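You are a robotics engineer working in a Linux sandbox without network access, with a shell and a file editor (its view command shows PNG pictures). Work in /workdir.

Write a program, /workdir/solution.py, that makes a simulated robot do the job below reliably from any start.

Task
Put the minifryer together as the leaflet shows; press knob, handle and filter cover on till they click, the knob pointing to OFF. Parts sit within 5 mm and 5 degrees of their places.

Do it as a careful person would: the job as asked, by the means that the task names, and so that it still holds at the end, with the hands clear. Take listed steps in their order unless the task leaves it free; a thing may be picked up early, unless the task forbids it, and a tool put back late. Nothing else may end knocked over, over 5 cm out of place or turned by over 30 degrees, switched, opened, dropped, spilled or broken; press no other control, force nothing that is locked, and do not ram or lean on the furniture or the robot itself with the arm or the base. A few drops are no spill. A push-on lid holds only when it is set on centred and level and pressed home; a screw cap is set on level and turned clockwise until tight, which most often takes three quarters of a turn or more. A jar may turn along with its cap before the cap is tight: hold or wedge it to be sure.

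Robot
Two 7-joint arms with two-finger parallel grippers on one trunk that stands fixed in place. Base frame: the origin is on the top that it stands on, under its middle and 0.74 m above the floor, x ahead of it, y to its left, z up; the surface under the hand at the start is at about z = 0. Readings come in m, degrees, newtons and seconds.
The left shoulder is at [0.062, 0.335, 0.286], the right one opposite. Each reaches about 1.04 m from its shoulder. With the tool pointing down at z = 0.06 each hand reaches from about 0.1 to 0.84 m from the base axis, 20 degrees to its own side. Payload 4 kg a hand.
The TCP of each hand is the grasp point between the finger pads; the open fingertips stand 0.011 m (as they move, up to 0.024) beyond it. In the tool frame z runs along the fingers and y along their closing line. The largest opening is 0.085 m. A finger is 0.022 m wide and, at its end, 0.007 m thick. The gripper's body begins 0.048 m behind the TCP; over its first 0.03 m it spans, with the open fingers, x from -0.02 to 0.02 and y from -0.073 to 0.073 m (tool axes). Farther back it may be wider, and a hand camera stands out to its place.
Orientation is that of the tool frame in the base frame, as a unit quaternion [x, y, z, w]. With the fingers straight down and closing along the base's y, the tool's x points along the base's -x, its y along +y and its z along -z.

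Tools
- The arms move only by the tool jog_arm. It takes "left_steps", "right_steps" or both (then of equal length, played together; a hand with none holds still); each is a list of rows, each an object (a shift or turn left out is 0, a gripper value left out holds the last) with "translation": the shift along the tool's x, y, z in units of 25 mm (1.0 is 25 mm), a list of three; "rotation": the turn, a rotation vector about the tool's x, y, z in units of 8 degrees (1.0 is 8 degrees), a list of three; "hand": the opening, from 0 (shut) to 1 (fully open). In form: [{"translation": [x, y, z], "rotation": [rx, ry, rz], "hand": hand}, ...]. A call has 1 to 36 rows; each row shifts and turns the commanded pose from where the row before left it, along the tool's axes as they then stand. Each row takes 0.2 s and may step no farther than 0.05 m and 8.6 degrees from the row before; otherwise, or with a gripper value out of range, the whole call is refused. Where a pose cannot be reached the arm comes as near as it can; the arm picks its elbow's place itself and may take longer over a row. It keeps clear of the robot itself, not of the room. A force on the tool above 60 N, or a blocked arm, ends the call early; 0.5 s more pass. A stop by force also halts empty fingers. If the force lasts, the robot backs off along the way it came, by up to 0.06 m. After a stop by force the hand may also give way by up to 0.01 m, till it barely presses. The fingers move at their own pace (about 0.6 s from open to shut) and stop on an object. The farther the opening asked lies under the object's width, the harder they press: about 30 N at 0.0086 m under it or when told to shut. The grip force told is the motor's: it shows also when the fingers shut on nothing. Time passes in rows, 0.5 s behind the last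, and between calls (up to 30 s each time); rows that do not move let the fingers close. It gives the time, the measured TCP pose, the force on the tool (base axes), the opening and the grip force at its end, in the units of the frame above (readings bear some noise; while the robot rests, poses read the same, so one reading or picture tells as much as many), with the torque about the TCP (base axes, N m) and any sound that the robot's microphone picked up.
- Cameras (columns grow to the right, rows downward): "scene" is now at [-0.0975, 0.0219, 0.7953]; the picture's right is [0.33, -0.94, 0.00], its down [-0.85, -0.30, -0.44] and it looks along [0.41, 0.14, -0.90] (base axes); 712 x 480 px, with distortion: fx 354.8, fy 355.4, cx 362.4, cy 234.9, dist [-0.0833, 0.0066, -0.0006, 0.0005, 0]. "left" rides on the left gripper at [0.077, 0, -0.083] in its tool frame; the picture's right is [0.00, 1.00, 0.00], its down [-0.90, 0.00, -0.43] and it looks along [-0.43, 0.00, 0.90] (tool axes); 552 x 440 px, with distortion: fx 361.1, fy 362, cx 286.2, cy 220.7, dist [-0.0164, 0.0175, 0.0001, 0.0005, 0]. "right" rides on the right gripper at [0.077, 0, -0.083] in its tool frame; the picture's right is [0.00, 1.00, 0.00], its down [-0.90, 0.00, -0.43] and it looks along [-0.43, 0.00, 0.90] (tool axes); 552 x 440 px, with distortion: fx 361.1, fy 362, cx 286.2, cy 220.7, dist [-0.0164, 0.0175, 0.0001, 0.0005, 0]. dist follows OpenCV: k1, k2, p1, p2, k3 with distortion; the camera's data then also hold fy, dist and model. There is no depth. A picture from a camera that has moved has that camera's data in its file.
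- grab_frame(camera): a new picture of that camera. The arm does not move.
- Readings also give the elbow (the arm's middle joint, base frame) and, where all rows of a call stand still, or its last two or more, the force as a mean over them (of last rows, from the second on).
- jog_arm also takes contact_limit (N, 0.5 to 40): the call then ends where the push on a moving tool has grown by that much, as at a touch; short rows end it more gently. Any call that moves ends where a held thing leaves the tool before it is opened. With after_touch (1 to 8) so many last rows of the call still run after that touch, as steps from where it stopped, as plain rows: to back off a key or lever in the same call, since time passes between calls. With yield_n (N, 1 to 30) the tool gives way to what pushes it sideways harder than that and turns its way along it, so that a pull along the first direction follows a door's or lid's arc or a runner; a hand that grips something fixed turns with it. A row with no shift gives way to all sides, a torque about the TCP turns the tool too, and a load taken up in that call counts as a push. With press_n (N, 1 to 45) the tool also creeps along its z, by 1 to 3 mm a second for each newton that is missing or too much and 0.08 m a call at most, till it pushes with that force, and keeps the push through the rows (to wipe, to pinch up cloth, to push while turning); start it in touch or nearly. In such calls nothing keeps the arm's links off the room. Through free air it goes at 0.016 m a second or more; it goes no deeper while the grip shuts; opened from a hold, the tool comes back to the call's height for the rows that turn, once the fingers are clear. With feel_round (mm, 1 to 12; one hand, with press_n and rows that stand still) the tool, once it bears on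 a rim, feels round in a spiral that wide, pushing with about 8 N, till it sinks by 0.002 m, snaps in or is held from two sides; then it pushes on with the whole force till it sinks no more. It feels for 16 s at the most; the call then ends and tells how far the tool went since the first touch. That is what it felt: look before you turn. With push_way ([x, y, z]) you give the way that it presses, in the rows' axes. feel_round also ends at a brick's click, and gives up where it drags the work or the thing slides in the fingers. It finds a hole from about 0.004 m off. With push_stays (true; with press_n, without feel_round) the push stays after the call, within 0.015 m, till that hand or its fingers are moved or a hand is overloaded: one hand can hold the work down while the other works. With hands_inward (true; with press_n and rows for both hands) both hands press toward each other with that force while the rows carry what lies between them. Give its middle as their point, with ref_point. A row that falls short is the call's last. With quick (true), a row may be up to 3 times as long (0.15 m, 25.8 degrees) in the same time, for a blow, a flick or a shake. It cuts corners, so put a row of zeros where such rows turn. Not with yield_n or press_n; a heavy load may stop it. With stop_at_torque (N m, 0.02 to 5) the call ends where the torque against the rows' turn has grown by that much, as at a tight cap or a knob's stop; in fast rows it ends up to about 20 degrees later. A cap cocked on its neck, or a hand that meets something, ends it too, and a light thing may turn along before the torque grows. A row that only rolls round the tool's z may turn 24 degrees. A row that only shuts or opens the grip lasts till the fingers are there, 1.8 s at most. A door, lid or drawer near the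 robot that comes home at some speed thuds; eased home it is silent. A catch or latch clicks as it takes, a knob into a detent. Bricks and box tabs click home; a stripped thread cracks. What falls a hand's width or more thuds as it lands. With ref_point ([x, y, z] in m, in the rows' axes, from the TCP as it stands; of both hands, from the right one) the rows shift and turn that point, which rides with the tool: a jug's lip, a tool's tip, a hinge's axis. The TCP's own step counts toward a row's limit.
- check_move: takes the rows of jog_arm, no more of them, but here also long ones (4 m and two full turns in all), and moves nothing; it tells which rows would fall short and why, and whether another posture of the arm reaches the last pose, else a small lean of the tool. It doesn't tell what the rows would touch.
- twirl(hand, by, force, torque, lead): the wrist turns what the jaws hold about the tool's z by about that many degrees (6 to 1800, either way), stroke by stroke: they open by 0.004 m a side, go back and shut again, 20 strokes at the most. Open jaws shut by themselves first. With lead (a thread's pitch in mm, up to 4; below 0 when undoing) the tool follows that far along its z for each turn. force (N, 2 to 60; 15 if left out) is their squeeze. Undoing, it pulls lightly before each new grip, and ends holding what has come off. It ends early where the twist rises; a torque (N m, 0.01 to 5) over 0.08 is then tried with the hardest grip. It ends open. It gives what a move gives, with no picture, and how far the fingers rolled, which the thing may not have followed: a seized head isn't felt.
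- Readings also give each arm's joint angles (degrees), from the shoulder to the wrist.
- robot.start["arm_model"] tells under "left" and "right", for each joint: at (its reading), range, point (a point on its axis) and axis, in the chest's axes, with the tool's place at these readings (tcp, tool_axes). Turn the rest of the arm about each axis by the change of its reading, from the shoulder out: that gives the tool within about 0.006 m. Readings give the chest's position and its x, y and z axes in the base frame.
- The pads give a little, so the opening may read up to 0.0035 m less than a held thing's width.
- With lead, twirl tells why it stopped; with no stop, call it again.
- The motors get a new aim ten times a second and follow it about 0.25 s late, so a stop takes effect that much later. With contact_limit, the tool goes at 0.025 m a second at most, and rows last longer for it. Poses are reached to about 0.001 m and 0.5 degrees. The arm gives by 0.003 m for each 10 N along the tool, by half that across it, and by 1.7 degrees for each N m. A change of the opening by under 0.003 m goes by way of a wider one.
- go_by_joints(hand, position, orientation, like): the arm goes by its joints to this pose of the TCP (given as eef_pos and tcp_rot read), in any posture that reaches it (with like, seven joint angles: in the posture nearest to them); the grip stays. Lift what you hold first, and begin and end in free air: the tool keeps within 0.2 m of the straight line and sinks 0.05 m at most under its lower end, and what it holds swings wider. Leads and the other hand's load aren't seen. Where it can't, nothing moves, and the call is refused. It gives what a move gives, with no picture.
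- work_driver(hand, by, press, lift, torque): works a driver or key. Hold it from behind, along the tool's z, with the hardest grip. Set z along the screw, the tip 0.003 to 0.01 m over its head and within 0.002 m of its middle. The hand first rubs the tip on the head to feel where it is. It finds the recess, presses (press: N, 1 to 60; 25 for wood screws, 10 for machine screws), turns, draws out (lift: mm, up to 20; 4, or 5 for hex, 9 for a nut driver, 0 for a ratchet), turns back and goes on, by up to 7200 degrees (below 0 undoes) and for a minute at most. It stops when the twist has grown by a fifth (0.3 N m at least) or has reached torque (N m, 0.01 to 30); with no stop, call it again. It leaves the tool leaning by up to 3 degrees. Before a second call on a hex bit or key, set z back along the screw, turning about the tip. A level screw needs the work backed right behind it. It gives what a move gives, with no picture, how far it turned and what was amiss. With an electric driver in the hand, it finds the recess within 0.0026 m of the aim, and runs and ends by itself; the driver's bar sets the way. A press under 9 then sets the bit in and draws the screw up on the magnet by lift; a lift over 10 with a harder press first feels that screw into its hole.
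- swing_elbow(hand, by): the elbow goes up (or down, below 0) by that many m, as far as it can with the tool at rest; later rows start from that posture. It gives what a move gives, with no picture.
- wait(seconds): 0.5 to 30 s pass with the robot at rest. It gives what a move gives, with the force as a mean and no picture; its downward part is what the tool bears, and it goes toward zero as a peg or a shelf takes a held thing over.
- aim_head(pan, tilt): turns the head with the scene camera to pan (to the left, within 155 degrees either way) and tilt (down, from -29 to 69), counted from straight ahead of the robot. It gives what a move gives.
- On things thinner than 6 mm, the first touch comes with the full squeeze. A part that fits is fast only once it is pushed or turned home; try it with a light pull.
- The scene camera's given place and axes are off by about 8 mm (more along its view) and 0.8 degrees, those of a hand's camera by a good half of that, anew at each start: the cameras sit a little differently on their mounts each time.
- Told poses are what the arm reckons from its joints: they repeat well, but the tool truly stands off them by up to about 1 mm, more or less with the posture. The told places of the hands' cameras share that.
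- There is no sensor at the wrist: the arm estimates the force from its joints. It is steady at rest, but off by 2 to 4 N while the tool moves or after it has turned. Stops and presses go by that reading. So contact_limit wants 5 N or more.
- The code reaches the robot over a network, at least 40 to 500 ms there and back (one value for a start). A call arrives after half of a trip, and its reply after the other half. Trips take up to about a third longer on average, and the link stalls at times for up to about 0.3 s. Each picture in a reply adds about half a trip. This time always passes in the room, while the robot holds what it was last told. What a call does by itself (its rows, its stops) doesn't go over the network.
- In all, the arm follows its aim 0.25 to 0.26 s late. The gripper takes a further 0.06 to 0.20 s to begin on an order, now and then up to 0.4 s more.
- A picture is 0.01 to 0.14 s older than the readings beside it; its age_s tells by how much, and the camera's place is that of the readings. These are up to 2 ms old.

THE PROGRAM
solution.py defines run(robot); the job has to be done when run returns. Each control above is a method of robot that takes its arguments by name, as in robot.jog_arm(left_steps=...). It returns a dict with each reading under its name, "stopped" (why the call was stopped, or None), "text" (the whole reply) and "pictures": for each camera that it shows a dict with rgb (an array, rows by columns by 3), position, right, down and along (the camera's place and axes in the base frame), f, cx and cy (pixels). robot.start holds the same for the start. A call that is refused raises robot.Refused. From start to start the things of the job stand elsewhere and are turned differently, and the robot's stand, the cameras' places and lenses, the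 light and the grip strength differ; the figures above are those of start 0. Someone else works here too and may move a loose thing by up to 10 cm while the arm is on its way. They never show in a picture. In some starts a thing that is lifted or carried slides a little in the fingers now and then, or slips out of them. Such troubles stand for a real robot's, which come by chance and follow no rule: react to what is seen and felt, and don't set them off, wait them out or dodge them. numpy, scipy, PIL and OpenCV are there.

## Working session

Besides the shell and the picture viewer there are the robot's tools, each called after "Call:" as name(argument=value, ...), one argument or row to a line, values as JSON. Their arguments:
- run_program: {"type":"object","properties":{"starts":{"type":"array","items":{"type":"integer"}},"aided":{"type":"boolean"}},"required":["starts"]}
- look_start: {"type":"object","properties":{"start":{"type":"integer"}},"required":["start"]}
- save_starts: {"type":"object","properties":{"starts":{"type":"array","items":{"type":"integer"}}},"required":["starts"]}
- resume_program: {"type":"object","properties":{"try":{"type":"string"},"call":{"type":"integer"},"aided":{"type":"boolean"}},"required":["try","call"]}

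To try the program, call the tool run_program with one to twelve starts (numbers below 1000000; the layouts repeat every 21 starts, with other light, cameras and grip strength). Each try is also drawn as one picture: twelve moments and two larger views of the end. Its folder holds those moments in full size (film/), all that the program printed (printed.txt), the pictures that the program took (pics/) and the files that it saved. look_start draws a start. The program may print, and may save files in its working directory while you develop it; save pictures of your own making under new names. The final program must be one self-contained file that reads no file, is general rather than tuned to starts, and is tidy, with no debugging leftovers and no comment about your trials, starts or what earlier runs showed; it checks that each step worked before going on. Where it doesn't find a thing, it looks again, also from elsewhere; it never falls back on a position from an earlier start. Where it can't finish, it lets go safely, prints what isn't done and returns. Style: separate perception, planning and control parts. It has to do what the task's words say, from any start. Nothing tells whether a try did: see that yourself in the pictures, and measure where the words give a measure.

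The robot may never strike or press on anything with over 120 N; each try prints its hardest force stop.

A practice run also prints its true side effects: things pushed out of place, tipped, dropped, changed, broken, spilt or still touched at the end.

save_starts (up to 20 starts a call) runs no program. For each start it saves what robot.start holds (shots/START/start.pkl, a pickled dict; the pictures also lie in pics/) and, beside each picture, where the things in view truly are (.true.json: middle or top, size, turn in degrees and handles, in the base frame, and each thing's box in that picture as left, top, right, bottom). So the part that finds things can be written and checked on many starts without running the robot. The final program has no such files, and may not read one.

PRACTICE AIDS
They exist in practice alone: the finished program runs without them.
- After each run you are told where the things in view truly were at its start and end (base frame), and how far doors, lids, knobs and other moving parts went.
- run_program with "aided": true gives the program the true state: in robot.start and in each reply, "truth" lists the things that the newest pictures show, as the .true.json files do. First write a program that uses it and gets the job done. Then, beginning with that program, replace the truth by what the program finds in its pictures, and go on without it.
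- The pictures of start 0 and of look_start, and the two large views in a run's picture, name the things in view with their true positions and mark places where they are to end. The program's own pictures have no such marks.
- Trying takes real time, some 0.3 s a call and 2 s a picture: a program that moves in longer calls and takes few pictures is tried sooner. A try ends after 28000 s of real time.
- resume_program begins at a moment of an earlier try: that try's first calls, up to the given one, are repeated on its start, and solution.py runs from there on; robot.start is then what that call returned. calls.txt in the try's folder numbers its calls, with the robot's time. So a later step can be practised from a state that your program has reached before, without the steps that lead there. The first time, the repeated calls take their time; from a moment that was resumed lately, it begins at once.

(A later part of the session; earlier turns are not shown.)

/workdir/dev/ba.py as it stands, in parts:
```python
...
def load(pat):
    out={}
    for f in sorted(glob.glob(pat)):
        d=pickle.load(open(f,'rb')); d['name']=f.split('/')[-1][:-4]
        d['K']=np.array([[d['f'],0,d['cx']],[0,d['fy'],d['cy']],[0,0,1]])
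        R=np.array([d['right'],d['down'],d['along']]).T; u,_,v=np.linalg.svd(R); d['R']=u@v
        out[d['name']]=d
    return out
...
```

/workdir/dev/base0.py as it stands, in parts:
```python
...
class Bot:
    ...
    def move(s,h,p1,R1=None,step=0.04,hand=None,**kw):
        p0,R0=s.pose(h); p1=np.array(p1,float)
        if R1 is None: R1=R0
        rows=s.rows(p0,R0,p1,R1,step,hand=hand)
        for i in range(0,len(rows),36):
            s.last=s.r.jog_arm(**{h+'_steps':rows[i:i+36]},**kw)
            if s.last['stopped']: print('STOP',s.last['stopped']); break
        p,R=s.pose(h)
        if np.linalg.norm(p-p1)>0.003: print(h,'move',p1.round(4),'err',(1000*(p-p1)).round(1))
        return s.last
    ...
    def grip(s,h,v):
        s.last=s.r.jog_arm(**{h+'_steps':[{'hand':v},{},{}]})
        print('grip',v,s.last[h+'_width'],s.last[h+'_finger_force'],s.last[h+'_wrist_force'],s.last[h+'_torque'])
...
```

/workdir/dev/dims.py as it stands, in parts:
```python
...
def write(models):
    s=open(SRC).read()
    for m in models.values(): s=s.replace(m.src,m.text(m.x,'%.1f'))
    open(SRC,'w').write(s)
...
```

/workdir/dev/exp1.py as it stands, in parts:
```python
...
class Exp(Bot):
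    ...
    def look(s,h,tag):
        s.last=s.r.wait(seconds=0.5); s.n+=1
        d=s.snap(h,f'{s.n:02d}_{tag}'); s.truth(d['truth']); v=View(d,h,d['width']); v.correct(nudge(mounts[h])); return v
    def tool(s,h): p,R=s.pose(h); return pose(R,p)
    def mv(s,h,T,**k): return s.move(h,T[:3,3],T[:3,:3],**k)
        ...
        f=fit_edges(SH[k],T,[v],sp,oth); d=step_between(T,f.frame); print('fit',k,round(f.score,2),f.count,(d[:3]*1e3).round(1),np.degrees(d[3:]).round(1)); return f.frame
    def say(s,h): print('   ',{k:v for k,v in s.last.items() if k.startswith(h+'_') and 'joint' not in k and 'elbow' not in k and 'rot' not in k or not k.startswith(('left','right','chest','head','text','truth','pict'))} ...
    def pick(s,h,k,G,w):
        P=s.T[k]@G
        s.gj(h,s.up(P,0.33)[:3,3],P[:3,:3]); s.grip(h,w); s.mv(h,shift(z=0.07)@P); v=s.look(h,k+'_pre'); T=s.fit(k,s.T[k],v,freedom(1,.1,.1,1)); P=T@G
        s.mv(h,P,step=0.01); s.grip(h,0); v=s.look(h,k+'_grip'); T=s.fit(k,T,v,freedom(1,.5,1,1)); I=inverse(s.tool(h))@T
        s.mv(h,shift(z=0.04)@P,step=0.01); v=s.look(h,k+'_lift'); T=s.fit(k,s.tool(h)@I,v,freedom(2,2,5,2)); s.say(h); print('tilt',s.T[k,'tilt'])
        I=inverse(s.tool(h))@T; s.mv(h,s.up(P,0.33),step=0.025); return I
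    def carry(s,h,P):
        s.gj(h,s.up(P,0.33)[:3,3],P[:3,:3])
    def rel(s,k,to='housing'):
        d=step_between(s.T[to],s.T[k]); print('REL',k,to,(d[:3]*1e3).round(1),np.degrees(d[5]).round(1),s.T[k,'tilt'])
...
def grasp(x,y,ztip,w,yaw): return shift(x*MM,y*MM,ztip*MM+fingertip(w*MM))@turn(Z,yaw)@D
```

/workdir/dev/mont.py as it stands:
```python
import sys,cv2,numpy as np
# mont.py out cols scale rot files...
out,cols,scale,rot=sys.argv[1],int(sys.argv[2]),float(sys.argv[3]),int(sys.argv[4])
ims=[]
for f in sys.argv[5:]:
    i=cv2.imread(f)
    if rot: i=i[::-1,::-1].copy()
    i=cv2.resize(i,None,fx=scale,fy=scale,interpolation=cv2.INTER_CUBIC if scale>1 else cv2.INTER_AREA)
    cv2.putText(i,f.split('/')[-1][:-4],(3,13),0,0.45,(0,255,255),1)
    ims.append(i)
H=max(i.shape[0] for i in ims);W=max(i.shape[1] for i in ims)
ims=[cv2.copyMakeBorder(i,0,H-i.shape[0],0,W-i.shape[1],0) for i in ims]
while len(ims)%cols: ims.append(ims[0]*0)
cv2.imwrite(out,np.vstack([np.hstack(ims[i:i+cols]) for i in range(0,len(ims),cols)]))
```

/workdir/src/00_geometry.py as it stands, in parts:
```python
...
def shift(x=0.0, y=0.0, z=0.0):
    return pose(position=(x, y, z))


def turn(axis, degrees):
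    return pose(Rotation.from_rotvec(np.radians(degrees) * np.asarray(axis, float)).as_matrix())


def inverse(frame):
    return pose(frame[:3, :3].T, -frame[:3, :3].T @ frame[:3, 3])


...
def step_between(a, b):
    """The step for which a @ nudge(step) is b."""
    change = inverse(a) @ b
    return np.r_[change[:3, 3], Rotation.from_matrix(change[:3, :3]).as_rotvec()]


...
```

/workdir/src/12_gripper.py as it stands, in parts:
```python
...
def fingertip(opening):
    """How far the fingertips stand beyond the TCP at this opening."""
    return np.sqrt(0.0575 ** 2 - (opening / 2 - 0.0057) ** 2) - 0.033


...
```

```bash
cd /workdir && cat runs/009_start7/printed.txt | sed "s/the force on the tool changed by as much as was asked; the commanded pose now lies on the row's line, as far along as the tool got//g" | head -62| cut -c1-260; python dev/mont.py /tmp/b.png 5 0.6 1 runs/009_start7/v/*{basket_pre,basket_lift,basket_hover,basket_touch,basket_done,handle_pre,lid_lift,lid_hover,lid_done,filter_pre,filter_hover,filter_done,cover_hover,cover_touch,cover_done}.png; grep -n go_by runs/009_start7/calls.txt | tr '\n' ' '
```

```text
grip 0.6 0.0512 0.1 [1.0, 0.8, 2.0] [-0.28, -0.03, 0.1]
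fit basket 0.58 243 [-0.2  0.1 -0. ] [-0.1  0.1  0.4]
grip 0 0.0221 23.4 [-0.1, 1.5, 2.1] [-0.11, -0.24, 0.05]
fit basket 0.54 170 [-0.1 -2.2 -0.3] [ 0.1  0.  -0.2]
fit basket 0.59 172 [-1.2 -0.8 -1.3] [-0.4 -0.1  0.8]
    {'stopped': None, 't': 168.7, 'left_eef_pos': [0.3807, 0.4778, 0.1416], 'left_wrist_force': [-0.2, 0.1, -0.7], 'left_mean force': [-0.16, 0.09, -0.69], 'left_torque': [-0.06, -0.17, 0.23], 'left_width': 0.0221, 'left_finger_force': 22.6}
tilt 0
fit basket 0.33 153 [-1.2 -2.5 -0.9] [-5.2 -0.6  1.8]
STOP stopped in row 5 (left hand): 
left move [0.3198 0.1235 0.1211] err [ 1.3 -0.4 96. ]
    {'stopped': "stopped in row 5 (left hand): ", 't': 185.1, 'left_eef_pos': [0.3211, 0.1231, 0.2171], 'left_wrist_force': [1.2, 0.6, 1.4], 'left_torque': [-0.16, 0.28, -0.02], 'left_width': 0.0221, 'left_finger_force': 22.8, 'stopped in row 5 (left hand)': "
REL basket housing [  3. -13. 114.] -2.0 14
depth 0.09037057644212249
grip 0.5 0.0424 0.0 [1.1, 0.2, -0.1] [-0.02, 0.06, 0.01]
    {'stopped': None, 't': 188.4, 'left_eef_pos': [0.3203, 0.1228, 0.2163], 'left_wrist_force': [1.1, 0.2, -0.1], 'left_mean force': [1.16, -0.02, 0.14], 'left_torque': [-0.02, 0.06, 0.01], 'left_width': 0.0424, 'left_finger_force': 0.0}
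REL basket housing [ 2.9 11.2 83. ] 0.0 43
fit basket 0.33 259 [-0.3  1.  -0.1] [-0.2 -0.   1.8]
grip 0.6 0.0517 0.0 [0.6, -0.4, 1.8] [-0.1, 0.27, -0.26]
left move [0.195  0.3072 0.105 ] err [ 0.3  0.2 64.9]
fit handle 0.71 104 [-0.2  0.3 -0.1] [ 0.1  0.  -0.2]
left move [0.1952 0.307  0.035 ] err [  0.1   0.4 133.8]
grip 0 0.0 17.8 [-1.6, -0.3, 3.0] [0.18, -0.13, -0.09]
fit handle 0.77 83 [-0.1 -0.1 -0.7] [0.6 0.1 0. ]
left move [0.1952 0.307  0.075 ] err [ 1.3  0.3 92.8]
fit handle 0.89 84 [ 0.5 -1.4 -3.5] [0.7 1.2 0. ]
    {'stopped': None, 't': 216.1, 'left_eef_pos': [0.1962, 0.3072, 0.1677], 'left_wrist_force': [-1.3, 0.0, 2.7], 'left_mean force': [-1.33, -0.06, 2.67], 'left_torque': [0.06, 0.0, -0.06], 'left_width': 0.0, 'left_finger_force': 18.5}
tilt 0
fit handle 0.03 89 [-0.8 -4.8  1.6] [ 3.7 -0.4  1.6]
    {'stopped': None, 't': 233.5, 'left_eef_pos': [0.309, 0.1216, 0.3307], 'left_wrist_force': [1.3, -0.9, 0.8], 'left_torque': [0.29, 0.23, 0.17], 'left_width': 0.0, 'left_finger_force': 17.4}
REL handle housing [-168.4 -208.6    8. ] -97.0 0
depth -0.005896496111985811
    {'stopped': None, 't': 237.4, 'left_eef_pos': [0.3053, 0.1216, 0.286], 'left_wrist_force': [1.8, -0.7, -0.2], 'left_mean force': [1.75, -0.35, -0.42], 'left_torque': [0.24, 0.32, 0.11], 'left_width': 0.0, 'left_finger_force': 17.9}
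REL handle housing [-168.4 -208.6    8. ] -97.0 0
depth -0.05059649611198583
grip 0.5 0.0428 0.0 [1.7, -0.7, -0.3] [0.22, 0.35, 0.08]
    {'stopped': None, 't': 240.7, 'left_eef_pos': [0.3053, 0.1214, 0.2862], 'left_wrist_force': [1.7, -0.7, -0.3], 'left_mean force': [1.65, -0.68, -0.23], 'left_torque': [0.22, 0.35, 0.08], 'left_width': 0.0428, 'left_finger_force': 0.0}
REL handle housing [-168.4 -208.6    8. ] -97.0 0
fit handle 0.86 112 [ 0.1  0.5 -0.5] [ 0.3  0.  -0.1]
grip 0.5 0.0433 0.0 [-1.8, -1.6, 0.9] [0.46, -0.23, -0.13]
fit lid 0.77 461 [-1.   0.3 -0.3] [0.2 0.1 0.2]
grip 0 0.016 22.7 [-0.1, -0.4, 0.7] [0.41, -0.09, 0.11]
fit lid 0.79 342 [ 0.2  0.9 -0.4] [ 0.3  0.2 -0.2]
fit lid 0.79 342 [ 0.1 -0.4  0.2] [-0.2  0.   0. ]
    {'stopped': None, 't': 267.6, 'right_eef_pos': [0.4268, -0.0996, 0.1028], 'right_wrist_force': [-0.4, -1.3, -2.7], 'right_mean force': [-0.44, -1.41, -2.78], 'right_torque': [0.25, -0.17, -0.24], 'right_width': 0.016, 'right_finger_force': 22.2}
tilt 0
fit lid 0.79 347 [-0.4 -0.2  0.4] [-0.5  0.1 -0. ]
STOP stopped in row 4 (right hand): 
right move [0.3796 0.1198 0.1626] err [-0.5  0.1 71.1]
    {'stopped': "stopped in row 4 (right hand): ", 't': 278.7, 'right_eef_pos': [0.3791, 0.1199, 0.2337], 'right_wrist_force': [1.3, -1.2, -2.0], 'right_torque': [0.19, 0.19, 0.07], 'right_width': 0.016, 'right_finger_force': 22.9, 'stopped in row 4 (right han
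REL lid housing [  0.3   0.5 179. ] 0.0 0
depth 0.06508122841575036
grip 0.4 0.0344 0.1 [1.2, -0.8, -0.1] [0.13, 0.08, 0.12]
    {'stopped': None, 't': 282.0, 'right_eef_pos': [0.3797, 0.1198, 0.2336], 'right_wrist_force': [1.2, -0.8, -0.1], 'right_mean force': [0.95, -0.76, -0.59], 'right_torque': [0.13, 0.08, 0.12], 'right_width': 0.0344, 'right_finger_force': 0.1}
REL lid housing [  0.3   0.5 114. ] 0.0 0
fit lid 0.82 491 [-0.2  0.1 -1.5] [-0.1  0.1 -0.3]
grip 0.7 0.0596 0.1 [0.5, 1.3, 0.7] [0.09, 0.11, -0.13]
fit filter 0.78 110 [ 0.1 -1.1 -0.1] [-0.   0.1 -0.2]
grip 0 0.0372 22.7 [0.9, 1.2, 1.7] [-0.12, 0.05, 0.08]
fit filter 0.76 83 [ 1.1 -0.3 -1.4] [ 0.3 -0.1  0.1]
fit filter 0.78 84 [ 0.8  0.2 -1.2] [ 0.2 -1.  -0.1]
    {'stopped': None, 't': 308.0, 'right_eef_pos': [0.29, -0.0402, 0.0734], 'right_wrist_force': [-0.7, 1.3, 1.2], 'right_mean force': [-0.62, 1.07, 1.23], 'right_torque': [-0.18, -0.12, -0.11], 'right_width': 0.0372, 'right_finger_force': 22.3}
tilt 1
2:2 7.1 s go_by_joints 15:15 27.0 s go_by_joints 34:34 52.8 s go_by_joints 47:47 74.7 s go_by_joints 62:62 101.4 s go_by_joints 75:75 125.1 s go_by_joints 95:95 154.6 s go_by_joints 108:108 179.2 s go_by_joints 124:124 200.0 s go_by_joints 137:137 226.7 s go_by_joints 156:156 254.3 s go_by_joints 169:169 272.9 s go_by_joints 185:185 294.4 s go_by_joints 198:198 317.1 s go_by_joints 213:213 341.9 s go_by_joints 226:226 366.2 s go_by_joints 
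```

View /tmp/b.png

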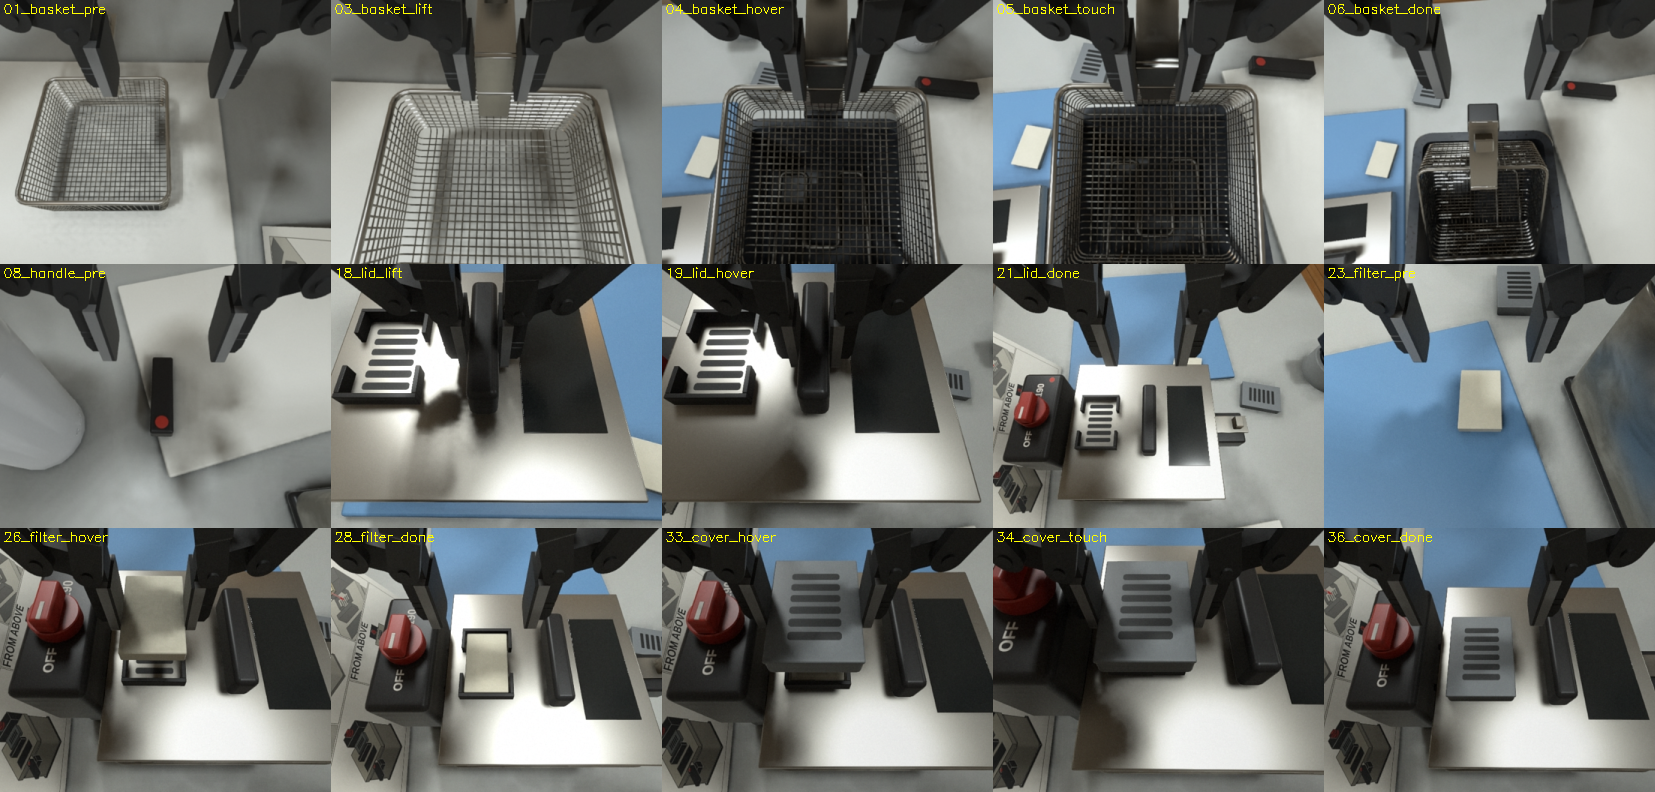

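```bash
cd /workdir && cat runs/009_start7/printed.txt | sed "s/the force on the tool changed by as much as was asked; the commanded pose now lies on the row's line, as far along as the tool got//g" | sed -n 63,72p| cut -c1-260; python - <<'E'
import pickle,numpy as np
np.set_printoptions(suppress=True,precision=4,linewidth=200)
s=pickle.load(open('/workdir/shots/7/start.pkl','rb'))
print({k:v for k,v in s.items() if k not in('pictures','text','arm_model')})
for h in s['arm_model']: print(h,s['arm_model'][h])
E
```

```text
fit filter 0.8 83 [-1.   0.2  1. ] [-0.2  0.7  0.3]
STOP stopped in row 10 (right hand): 
right move [0.4402 0.1139 0.1592] err [-0.1  0.1  5.8]
    {'stopped': "stopped in row 10 (right hand): ", 't': 324.7, 'right_eef_pos': [0.4401, 0.114, 0.165], 'right_wrist_force': [-0.7, -1.0, 3.0], 'right_torque': [0.1, -0.22, 0.02], 'right_width': 0.0367, 'right_finger_force': 22.3, 'stopped in row 10 (right ha
REL filter housing [ -0.2  52.7 140.5] 0.0 0
depth -0.00015776483590351775
grip 0.55 0.0468 0.0 [-0.5, -0.7, 1.9] [0.12, -0.13, -0.01]
    {'stopped': None, 't': 328.1, 'right_eef_pos': [0.44, 0.1142, 0.1649], 'right_wrist_force': [-0.5, -0.7, 1.9], 'right_mean force': [-0.36, -0.74, 1.89], 'right_torque': [0.12, -0.13, -0.01], 'right_width': 0.0468, 'right_finger_force': 0.0}
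REL filter housing [ -0.2  52.7 140.5] 0.0 0
fit filter 0.83 110 [-0.7 -0.  -0.6] [-0.   0.3 -0.3]
{'stopped': None, 't': 0.0, 'left_eef_pos': [0.4388, 0.1377, 0.3418], 'left_tcp_rot': [-0.001, 1.0, 0.0, 0.0], 'left_wrist_force': [0.0, 0.0, 0.0], 'left_torque': [0.0, 0.0, 0.0], 'left_width': 0.0853, 'left_finger_force': 0.0, 'left_joint angles': [0.5, 19.5, -37.9, 80.7, 11.9, 83.8, 141.9], 'left_elbow': [0.1969, 0.336, 0.684], 'right_eef_pos': [0.3972, -0.2317, 0.3743], 'right_tcp_rot': [0.001, 1.0, 0.0, 0.001], 'right_wrist_force': [0.0, 0.0, 0.0], 'right_torque': [0.0, 0.0, 0.0], 'right_width': 0.0853, 'right_finger_force': 0.1, 'right_joint angles': [-41.9, 17.6, -77.4, 87.3, 17.2, 88.6, 144.7], 'right_elbow': [0.1439, -0.4189, 0.689], 'chest position': [0.0, -0.0, 0.2858], 'chest axes': [[1.0, 0.0004, 0.0], [-0.0004, 1.0, 0.0], [0.0, 0.0, 1.0]], 'head pan, tilt': [14.3, 58.4]}
left {'at': [0.54, 19.5, -37.88, 80.69, 11.9, 83.83, 141.88], 'range': [[-175.0, 175.0], [-126.0, 126.0], [-175.0, 175.0], [2.0, 145.0], [-175.0, 175.0], [-117.0, 117.0], [-175.0, 175.0]], 'point': [[0.06, 0.33, -0.1283], [0.0601, 0.3354, 0.0], [0.1303, 0.3411, 0.1983], [0.1968, 0.3354, 0.398], [0.3562, 0.2026, 0.3769], [0.439, 0.1375, 0.3655], [0.4389, 0.1374, 0.198]], 'axis': [[0.0, 0.0, -1.0], [0.0093, 1.0, 0.0], [0.3338, -0.0031, 0.9426], [0.5861, 0.7839, -0.2049], [0.7826, -0.6132, -0.1074], [0.6168, 0.7871, 0.0], [0.0, 0.0, -1.0]], 'slides': [False, False, False, False, False, False, False], 'tcp': [0.4389, 0.1374, 0.056], 'tool_axes': [[-1.0, -0.0006, 0.0], [-0.0006, 1.0, 0.0], [0.0, 0.0, -1.0]]}
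right {'at': [-41.91, 17.61, -77.38, 87.34, 17.23, 88.61, 144.66], 'range': [[-175.0, 175.0], [-126.0, 126.0], [-175.0, 175.0], [2.0, 145.0], [-175.0, 175.0], [-117.0, 117.0], [-175.0, 175.0]], 'point': [[0.06, -0.33, -0.1283], [0.0564, -0.334, 0.0], [0.0995, -0.3813, 0.2006], [0.1434, -0.4188, 0.403], [0.3101, -0.2935, 0.4003], [0.3965, -0.2322, 0.398], [0.3968, -0.232, 0.2305]], 'axis': [[0.0, 0.0, 1.0], [0.6679, 0.7442, 0.0], [-0.2251, 0.2021, -0.9531], [-0.5462, 0.7839, 0.2952], [-0.8164, -0.5771, 0.0218], [-0.5772, 0.8166, -0.001], [-0.0026, -0.0006, 1.0]], 'slides': [False, False, False, False, False, False, False], 'tcp': [0.3972, -0.2319, 0.0885], 'tool_axes': [[-1.0, 0.0015, -0.0026], [0.0015, 1.0, 0.0006], [0.0026, 0.0006, -1.0]]}
```

View /workdir/runs/009_start7/film.png

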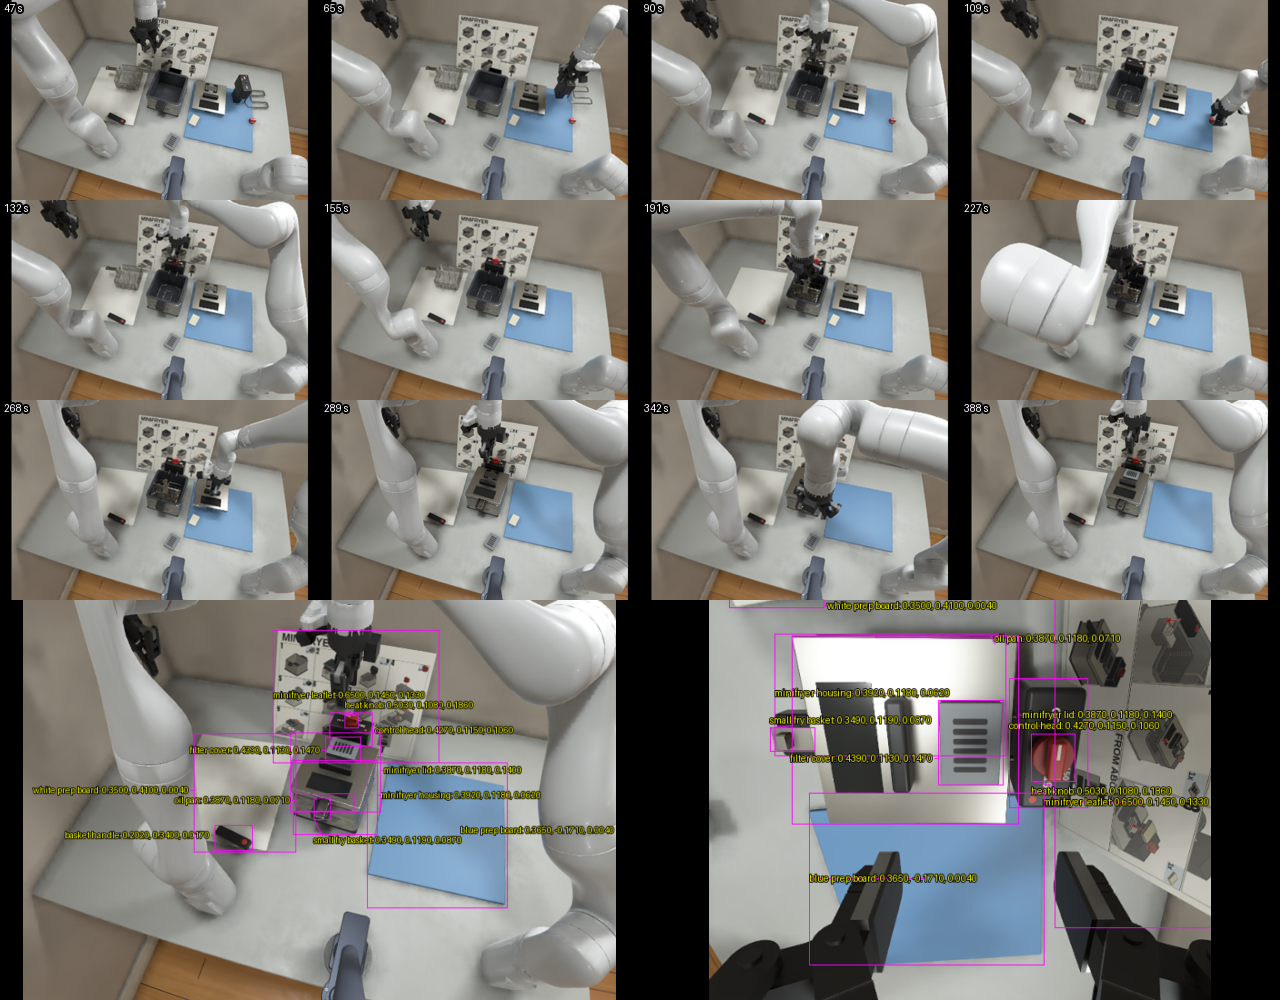

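```bash
cd /workdir && cat runs/007_start7/printed.txt | sed "s/the force on the tool changed by as much as was asked; the commanded pose now lies on the row's line, as far along as the tool got//g" | head -24| cut -c1-260; python dev/mont.py /tmp/b.png 5 0.5 0 shots/{1,2,3,4,5,6,8,9,10,11,12,13,14,15,16,17,18,19,20,21,22,23,24,25,26}/pics/000_scene.png; python dev/mont.py /tmp/a.png 3 1 1 runs/007_start7/v/0{5,6,7}*.png runs/009_start7/v/0{2,3,4}*.png
```

```text
grip 0.5 0.0433 0.0 [0.1, -0.1, -4.5] [0.07, 0.03, -0.12]
fit pan 0.73 210 [ 0.   0.4 -0.4] [-0.1 -0.1  0.3]
grip 0 0.0107 22.5 [-0.5, 2.8, -2.6] [-0.29, 0.23, -0.14]
fit pan 0.36 46 [-0.5 -0.6 -0. ] [-0.2 -0.1  0.2]
fit pan 0.65 47 [ 1.6  0.2 -0.3] [ 0.2 -1.  -0.1]
    {'stopped': None, 't': 20.5, 'left_eef_pos': [0.2126, 0.6135, 0.1432], 'left_wrist_force': [-2.0, 1.4, -5.7], 'left_mean force': [-2.04, 1.33, -5.81], 'left_torque': [-0.14, 0.04, -0.3], 'left_width': 0.0107, 'left_finger_force': 22.9}
tilt 3
[ 0.00119886  0.00077498  0.00038192  0.00624169 -0.01532075 -0.00055126]
REL pan housing [ -3.5  -0.8 127. ] -180.0 3
REL pan housing [-2.6 -0.7 53. ] -180.0 3
    {'stopped': None, 't': 34.9, 'left_eef_pos': [0.3944, 0.1951, 0.1514], 'left_wrist_force': [0.2, 0.7, -2.2], 'left_mean force': [0.16, 0.78, -2.13], 'left_torque': [0.06, 0.09, 0.01], 'left_width': 0.0107, 'left_finger_force': 22.5}
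REL pan housing [-4.6  0.1 51. ] -180.0 4
    {'stopped': None, 't': 38.0, 'left_eef_pos': [0.3952, 0.1979, 0.1519], 'left_wrist_force': [-0.5, -2.6, -2.9], 'left_mean force': [-0.46, -2.62, -2.94], 'left_torque': [-0.1, 0.14, -0.36], 'left_width': 0.0105, 'left_finger_force': 22.6}
STOP stopped in row 5 (left hand): 
left move [0.3945 0.1986 0.1125] err [ 0.5 -1.1 29.2]
REL pan housing [-4.6  0.1 41. ] -180.0 4
    {'stopped': None, 't': 41.4, 'left_eef_pos': [0.395, 0.1975, 0.1417], 'left_wrist_force': [-1.2, -2.2, -1.7], 'left_mean force': [-1.13, -2.33, -1.54], 'left_torque': [-0.24, -0.21, 0.08], 'left_width': 0.0105, 'left_finger_force': 23.1}
grip 0.35 0.03 0.1 [-0.7, 1.2, 1.0] [-0.24, -0.24, 0.06]
REL pan housing [-0.6  0.4 21. ] -180.0 0
[0. 0. 0. 0. 0. 0.]
grip 0.9 0.0773 0.1 [1.3, -2.1, -1.9] [0.14, -0.11, 0.11]
fit head 0.62 368 [ 0.5  0.8 -0.1] [-0.   0.3 -1.2]
grip 0 0.046 22.6 [0.2, -0.2, -0.4] [-0.13, -0.06, 0.09]
fit head 0.58 336 [-0.2  0.1 -1.3] [-0.1  0.6 -0. ]
```

View /tmp/b.png

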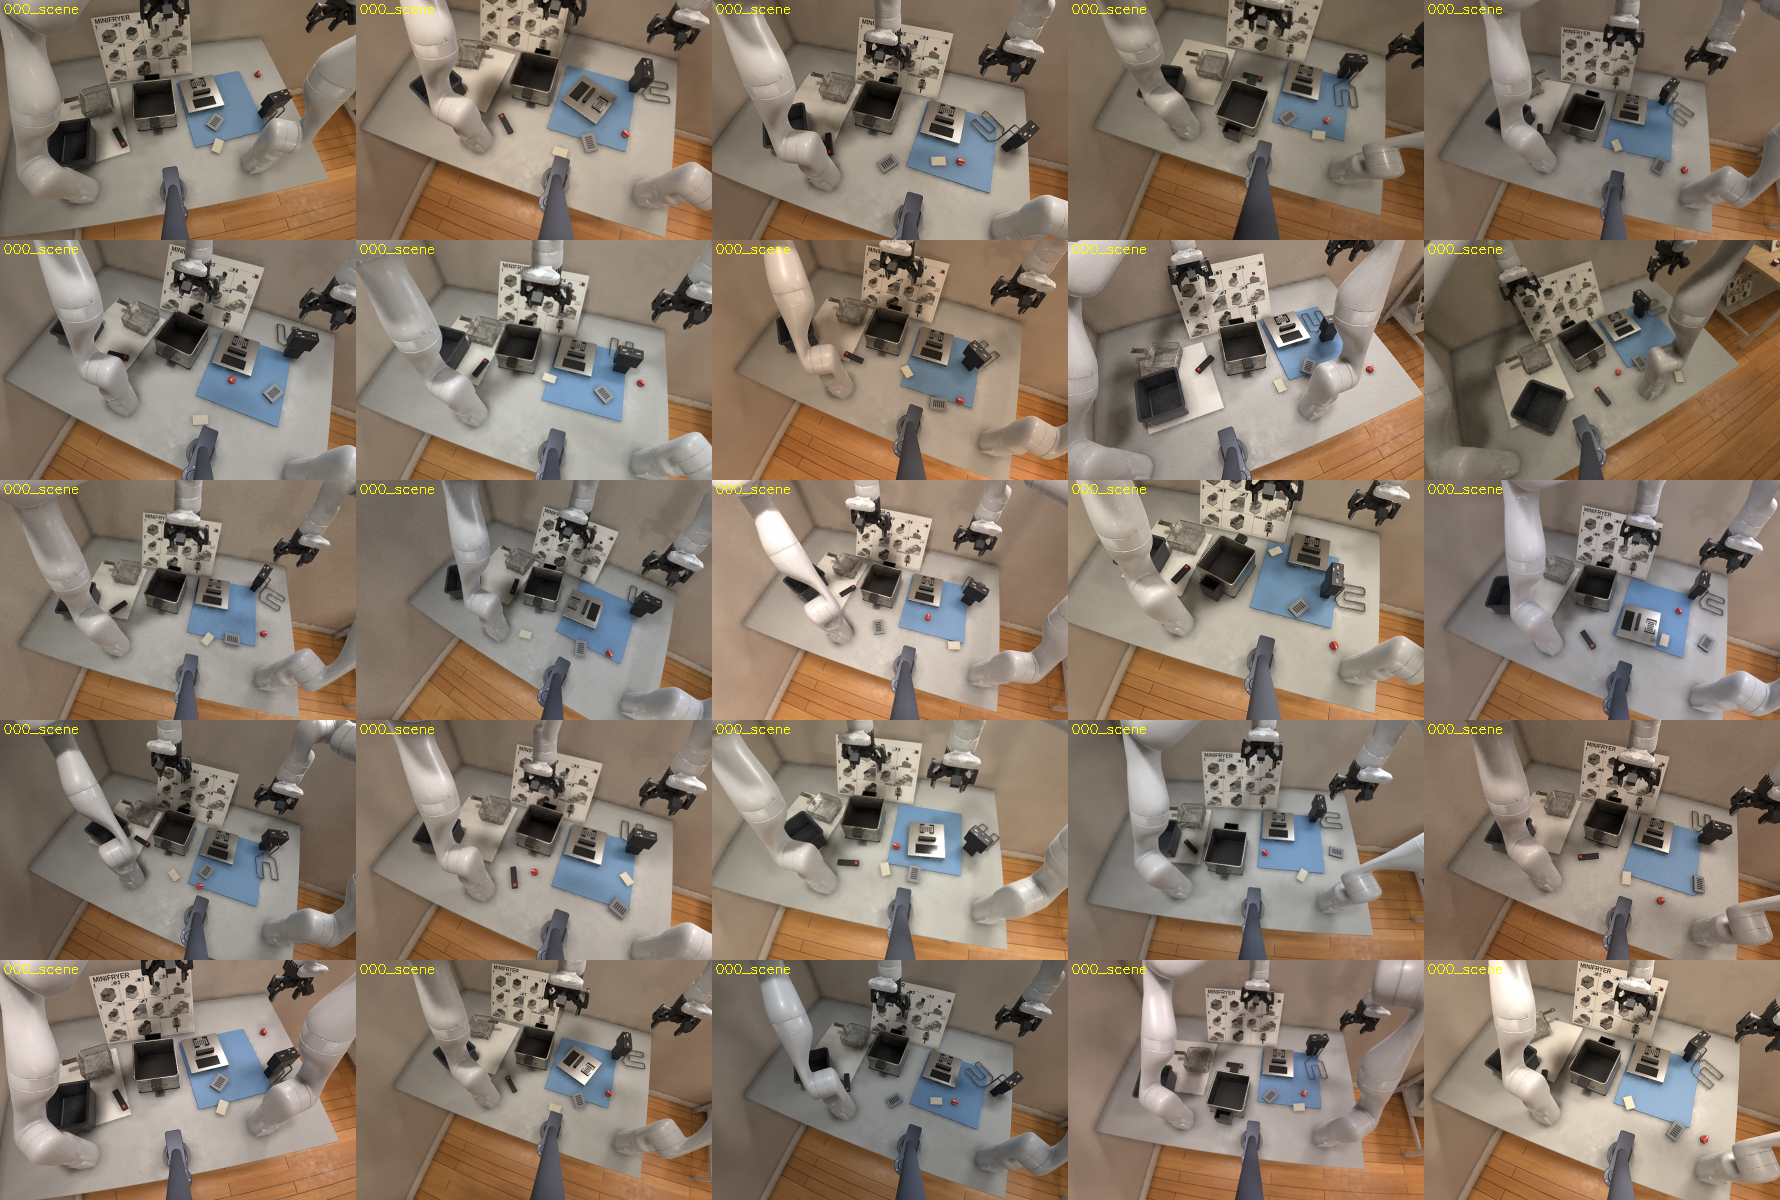

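View /tmp/a.png

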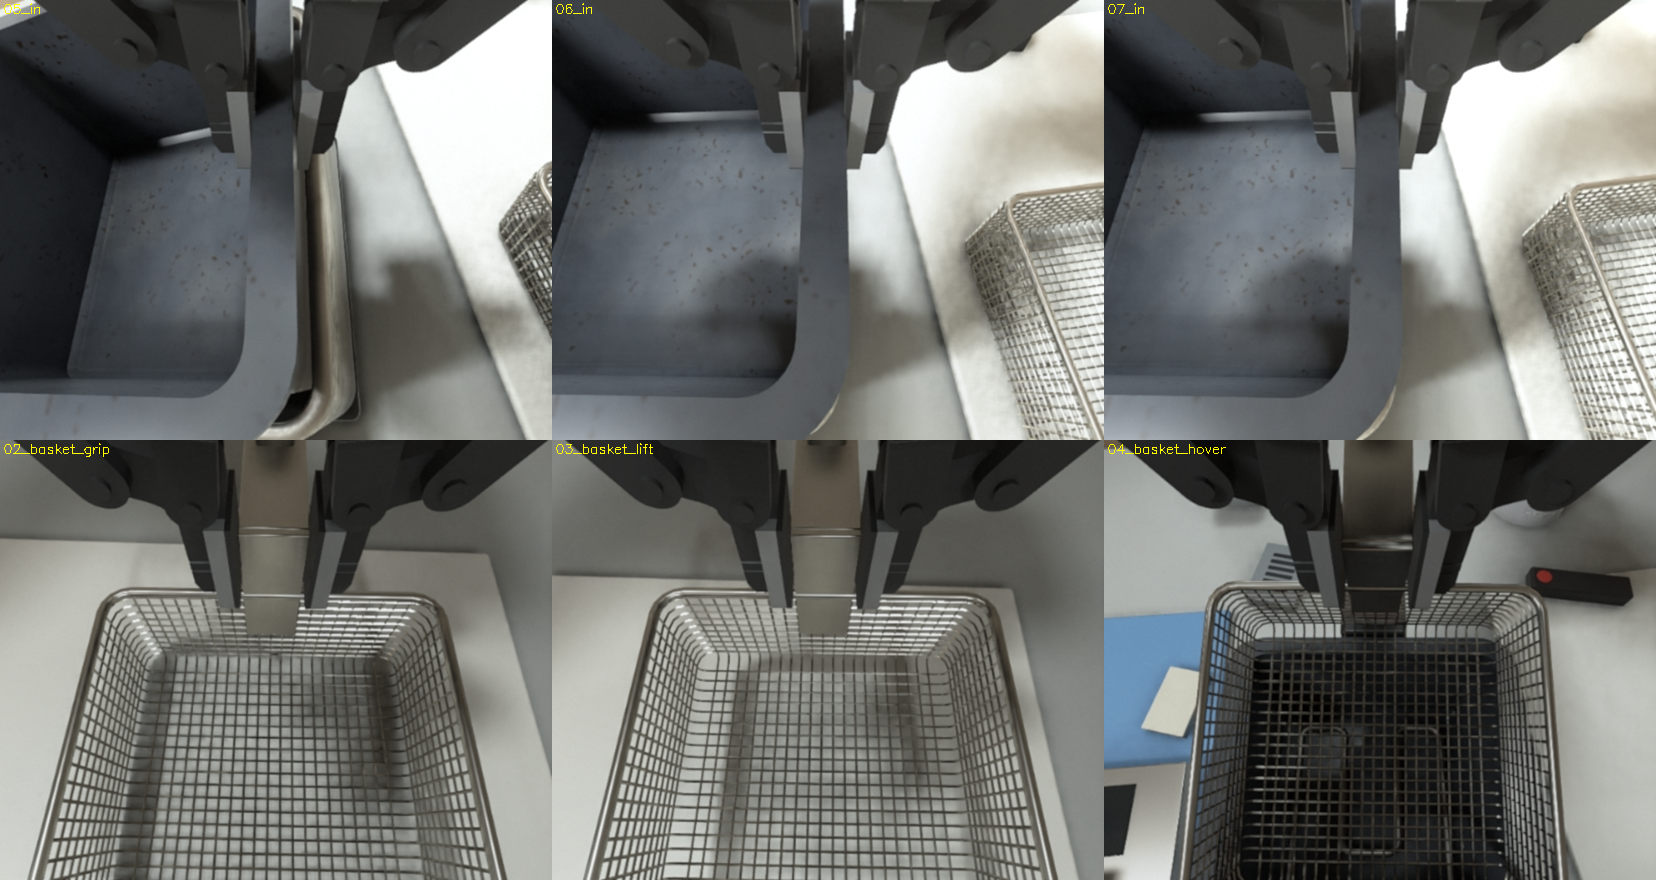

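```bash
cd /workdir && cat > solution.py <<'E'
import sys; sys.path.insert(0,'/workdir/dev')
from exp1 import *
def run(robot):
    b=Exp(robot); H=b.T['housing']
    b.move('right',[0.35,-0.45,0.4])
    h='left'
    def G(a): return shift(.0785,0,.099)@turn(Y,a)@shift(z=fingertip(.011)-0.028)@turn(Z,90)@D
    I=b.pick('left','pan',G(18),0.5)
    goal=H@shift(z=.021)@turn(Z,180)
    b.carry(h,goal@G(19)); b.mv(h,shift(z=0.11)@goal@G(19)); b.look(h,'hover'); b.rel('pan')
    b.mv(h,shift(z=0.035)@goal@G(19),step=0.005,contact_limit=8); b.look(h,'in'); b.rel('pan'); b.say(h)
    b.mv(h,shift(z=0.035)@goal@shift(.004)@G(0),step=0.001); b.look(h,'in'); b.rel('pan'); b.say(h)
    b.mv(h,shift(z=-0.004)@goal@shift(.004)@G(0),step=0.004,contact_limit=10); b.look(h,'in'); b.rel('pan'); b.say(h)
    b.mv(h,shift(z=0.001)@goal@G(0),step=0.002); b.look(h,'in'); b.rel('pan'); b.say(h)
    b.grip(h,0.35); b.mv(h,shift(z=0.2)@b.tool(h)); b.look(h,'in'); b.rel('pan'); print(step_between(H,b.T['housing']))
    I=b.pick('left','basket',grasp(0,-61,64,22,-90),0.6)
    for i in range(4):
        b.look(h,'hold'); print(b.last['t'],b.T['basket','tilt']); robot.wait(seconds=8)
    goal=H@shift(0,-.0045,.035)
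    b.carry(h,goal@inverse(I))
    for i in range(3):
        b.look(h,'hold'); print(b.last['t'],b.T['basket','tilt']); robot.wait(seconds=8)
E
sed -i "s/if s.last\['stopped'\]: print('STOP',s.last\['stopped'\])/if s.last['stopped']: print('STOP',s.last['stopped'][:70])/" dev/base0.py
python - <<'E'
s=open('/workdir/dev/exp1.py').read()
s=s.replace("'text','truth','pict'","'text','truth','pict','stopped'")
open('/workdir/dev/exp1.py','w').write(s)
E
```

```text
(no output)
```

Call:
run_program(
  starts=[7],
  aided=true,
)

```text
start 7: the program ran to its end; ended at 154 s after 69 calls; force stops 0; side effects: minifryer basket is still touched; picture: runs/010_start7/film.png
truly, at the start (base frame, m): minifryer housing middle [0.392, 0.118, 0.062], turned -95.0 degrees; oil pan middle [0.239, 0.54, 0.058], turned 109.0 degrees; control head middle [0.489, -0.317, 0.085], turned 12.0 degrees; small fry basket middle [0.447, 0.386, 0.06], turned -176.0 degrees; minifryer lid middle [0.435, -0.101, 0.034], turned -90.0 degrees; grease filter middle [0.29, -0.041, 0.013], turned 164.0 degrees; heat knob middle [0.355, -0.331, 0.019], turned 97.0 degrees; basket handle middle [0.202, 0.34, 0.017], turned 168.0 degrees; filter cover middle [0.159, 0.043, 0.007], turned 163.0 degrees; minifryer leaflet middle [0.65, 0.145, 0.133], turned -90.0 degrees; blue prep board middle [0.365, -0.171, 0.004], turned -90.0 degrees; white prep board middle [0.35, 0.41, 0.004], turned -86.0 degrees
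truly, at the end (base frame, m): minifryer housing middle [0.392, 0.118, 0.062], turned -95.0 degrees; oil pan middle [0.388, 0.121, 0.071], turned 85.0 degrees; control head middle [0.489, -0.317, 0.085], turned 12.0 degrees; small fry basket middle [0.341, 0.122, 0.273], turned -95.0 degrees; minifryer lid middle [0.435, -0.101, 0.034], turned -90.0 degrees; grease filter middle [0.29, -0.041, 0.013], turned 164.0 degrees; heat knob middle [0.355, -0.331, 0.019], turned 97.0 degrees; basket handle middle [0.202, 0.34, 0.017], turned 168.0 degrees; filter cover middle [0.159, 0.043, 0.007], turned 163.0 degrees; minifryer leaflet middle [0.65, 0.145, 0.133], turned -90.0 degrees; white prep board middle [0.35, 0.41, 0.004], turned -86.0 degrees; blue prep board middle [0.365, -0.171, 0.004], turned -90.0 degrees
grip 0.5 0.0433 0.0 [0.0, -0.2, -4.6] [0.07, 0.07, -0.14]
fit pan 0.73 223 [ 0.   0.3 -0.3] [-0.1 -0.2  0.3]
grip 0 0.0107 22.8 [-0.3, 2.8, -3.1] [-0.28, 0.04, -0.09]
fit pan 0.49 51 [-0.7 -0.1 -0.9] [-0.1 -0.5 -0.2]
fit pan 0.7 55 [-2.4 -1.  -1.5] [-0.5  1.2  0. ]
    {'t': 20.5, 'left_eef_pos': [0.2127, 0.6124, 0.1435], 'left_wrist_force': [-2.4, 1.3, -5.9], 'left_mean force': [-2.35, 1.24, -5.93], 'left_torque': [-0.12, -0.01, -0.28], 'left_width': 0.0107, 'left_finger_force': 22.5}
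tilt 1
REL pan housing [ -1.6   0.3 131. ] -180.0 0
REL pan housing [-0.6  0.4 56. ] -180.0 0
    {'t': 35.0, 'left_eef_pos': [0.3945, 0.1962, 0.151], 'left_wrist_force': [0.7, 0.3, -1.8], 'left_mean force': [0.7, 0.28, -1.84], 'left_torque': [0.26, 0.2, 0.11], 'left_width': 0.0107, 'left_finger_force': 22.5}
REL pan housing [-4.6  0.1 51. ] -180.0 3
    {'t': 38.3, 'left_eef_pos': [0.3954, 0.1986, 0.1518], 'left_wrist_force': [-0.2, -5.3, -2.5], 'left_mean force': [-0.3, -5.24, -2.39], 'left_torque': [-0.14, 0.28, -0.11], 'left_width': 0.0105, 'left_finger_force': 22.6}
STOP stopped in row 10 (left hand): the force on the tool changed by as muc
left move [0.3947 0.2006 0.1125] err [ 1.7 -1.1  7.3]
REL pan housing [-3.7  1.2 22. ] -180.0 1
    {'t': 43.0, 'left_eef_pos': [0.3959, 0.1992, 0.1195], 'left_wrist_force': [0.1, 2.1, 0.7], 'left_mean force': [0.13, 2.23, 0.68], 'left_torque': [-0.83, -0.11, 0.15], 'left_width': 0.0107, 'left_finger_force': 22.7}
REL pan housing [-1.6  0.3 21. ] -180.0 0
    {'t': 45.7, 'left_eef_pos': [0.3944, 0.1974, 0.1175], 'left_wrist_force': [1.5, 3.7, 2.6], 'left_mean force': [1.26, 3.83, 2.11], 'left_torque': [-0.66, 0.11, 0.14], 'left_width': 0.012, 'left_finger_force': 22.8}
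grip 0.35 0.0296 0.1 [-0.2, 0.0, -0.5] [-0.11, -0.15, -0.03]
left move [0.3942 0.1983 0.3184] err [-1.  -6.8 -2.2]
REL pan housing [-2.6  0.3 21. ] -180.0 0
[0. 0. 0. 0. 0. 0.]
grip 0.6 0.0517 0.0 [0.3, -1.2, 0.6] [0.19, -0.03, 0.04]
fit basket 0.63 349 [ 0.   0.4 -0. ] [0.  0.  0.1]
grip 0 0.0221 23.3 [1.7, 0.1, 1.1] [-0.08, 0.24, 0.11]
fit basket 0.54 155 [ 0.2 -2.  -0.4] [ 0.1  0.1 -0.3]
fit basket 0.22 183 [ 0.2 -0.2 -1.6] [ 3.4 -2.1 -0. ]
    {'t': 71.7, 'left_eef_pos': [0.4198, 0.4756, 0.1364], 'left_wrist_force': [1.0, 0.0, 1.0], 'left_mean force': [0.79, -0.17, 0.75], 'left_torque': [0.01, -0.02, 0.08], 'left_width': 0.0221, 'left_finger_force': 23.2}
tilt 20
75.7 40
86.0 40
96.3 40
106.6 40
124.1 44
134.4 44
144.7 44
```

```bash
cd /workdir && cat runs/010_start7/printed.txt | cut -c1-220
```

```text
grip 0.5 0.0433 0.0 [0.0, -0.2, -4.6] [0.07, 0.07, -0.14]
fit pan 0.73 223 [ 0.   0.3 -0.3] [-0.1 -0.2  0.3]
grip 0 0.0107 22.8 [-0.3, 2.8, -3.1] [-0.28, 0.04, -0.09]
fit pan 0.49 51 [-0.7 -0.1 -0.9] [-0.1 -0.5 -0.2]
fit pan 0.7 55 [-2.4 -1.  -1.5] [-0.5  1.2  0. ]
    {'t': 20.5, 'left_eef_pos': [0.2127, 0.6124, 0.1435], 'left_wrist_force': [-2.4, 1.3, -5.9], 'left_mean force': [-2.35, 1.24, -5.93], 'left_torque': [-0.12, -0.01, -0.28], 'left_width': 0.0107, 'left_finger_force': 2
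tilt 1
REL pan housing [ -1.6   0.3 131. ] -180.0 0
REL pan housing [-0.6  0.4 56. ] -180.0 0
    {'t': 35.0, 'left_eef_pos': [0.3945, 0.1962, 0.151], 'left_wrist_force': [0.7, 0.3, -1.8], 'left_mean force': [0.7, 0.28, -1.84], 'left_torque': [0.26, 0.2, 0.11], 'left_width': 0.0107, 'left_finger_force': 22.5}
REL pan housing [-4.6  0.1 51. ] -180.0 3
    {'t': 38.3, 'left_eef_pos': [0.3954, 0.1986, 0.1518], 'left_wrist_force': [-0.2, -5.3, -2.5], 'left_mean force': [-0.3, -5.24, -2.39], 'left_torque': [-0.14, 0.28, -0.11], 'left_width': 0.0105, 'left_finger_force': 2
STOP stopped in row 10 (left hand): the force on the tool changed by as muc
left move [0.3947 0.2006 0.1125] err [ 1.7 -1.1  7.3]
REL pan housing [-3.7  1.2 22. ] -180.0 1
    {'t': 43.0, 'left_eef_pos': [0.3959, 0.1992, 0.1195], 'left_wrist_force': [0.1, 2.1, 0.7], 'left_mean force': [0.13, 2.23, 0.68], 'left_torque': [-0.83, -0.11, 0.15], 'left_width': 0.0107, 'left_finger_force': 22.7}
REL pan housing [-1.6  0.3 21. ] -180.0 0
    {'t': 45.7, 'left_eef_pos': [0.3944, 0.1974, 0.1175], 'left_wrist_force': [1.5, 3.7, 2.6], 'left_mean force': [1.26, 3.83, 2.11], 'left_torque': [-0.66, 0.11, 0.14], 'left_width': 0.012, 'left_finger_force': 22.8}
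grip 0.35 0.0296 0.1 [-0.2, 0.0, -0.5] [-0.11, -0.15, -0.03]
left move [0.3942 0.1983 0.3184] err [-1.  -6.8 -2.2]
REL pan housing [-2.6  0.3 21. ] -180.0 0
[0. 0. 0. 0. 0. 0.]
grip 0.6 0.0517 0.0 [0.3, -1.2, 0.6] [0.19, -0.03, 0.04]
fit basket 0.63 349 [ 0.   0.4 -0. ] [0.  0.  0.1]
grip 0 0.0221 23.3 [1.7, 0.1, 1.1] [-0.08, 0.24, 0.11]
fit basket 0.54 155 [ 0.2 -2.  -0.4] [ 0.1  0.1 -0.3]
fit basket 0.22 183 [ 0.2 -0.2 -1.6] [ 3.4 -2.1 -0. ]
    {'t': 71.7, 'left_eef_pos': [0.4198, 0.4756, 0.1364], 'left_wrist_force': [1.0, 0.0, 1.0], 'left_mean force': [0.79, -0.17, 0.75], 'left_torque': [0.01, -0.02, 0.08], 'left_width': 0.0221, 'left_finger_force': 23.2}
tilt 20
75.7 40
86.0 40
96.3 40
106.6 40
124.1 44
134.4 44
144.7 44
```

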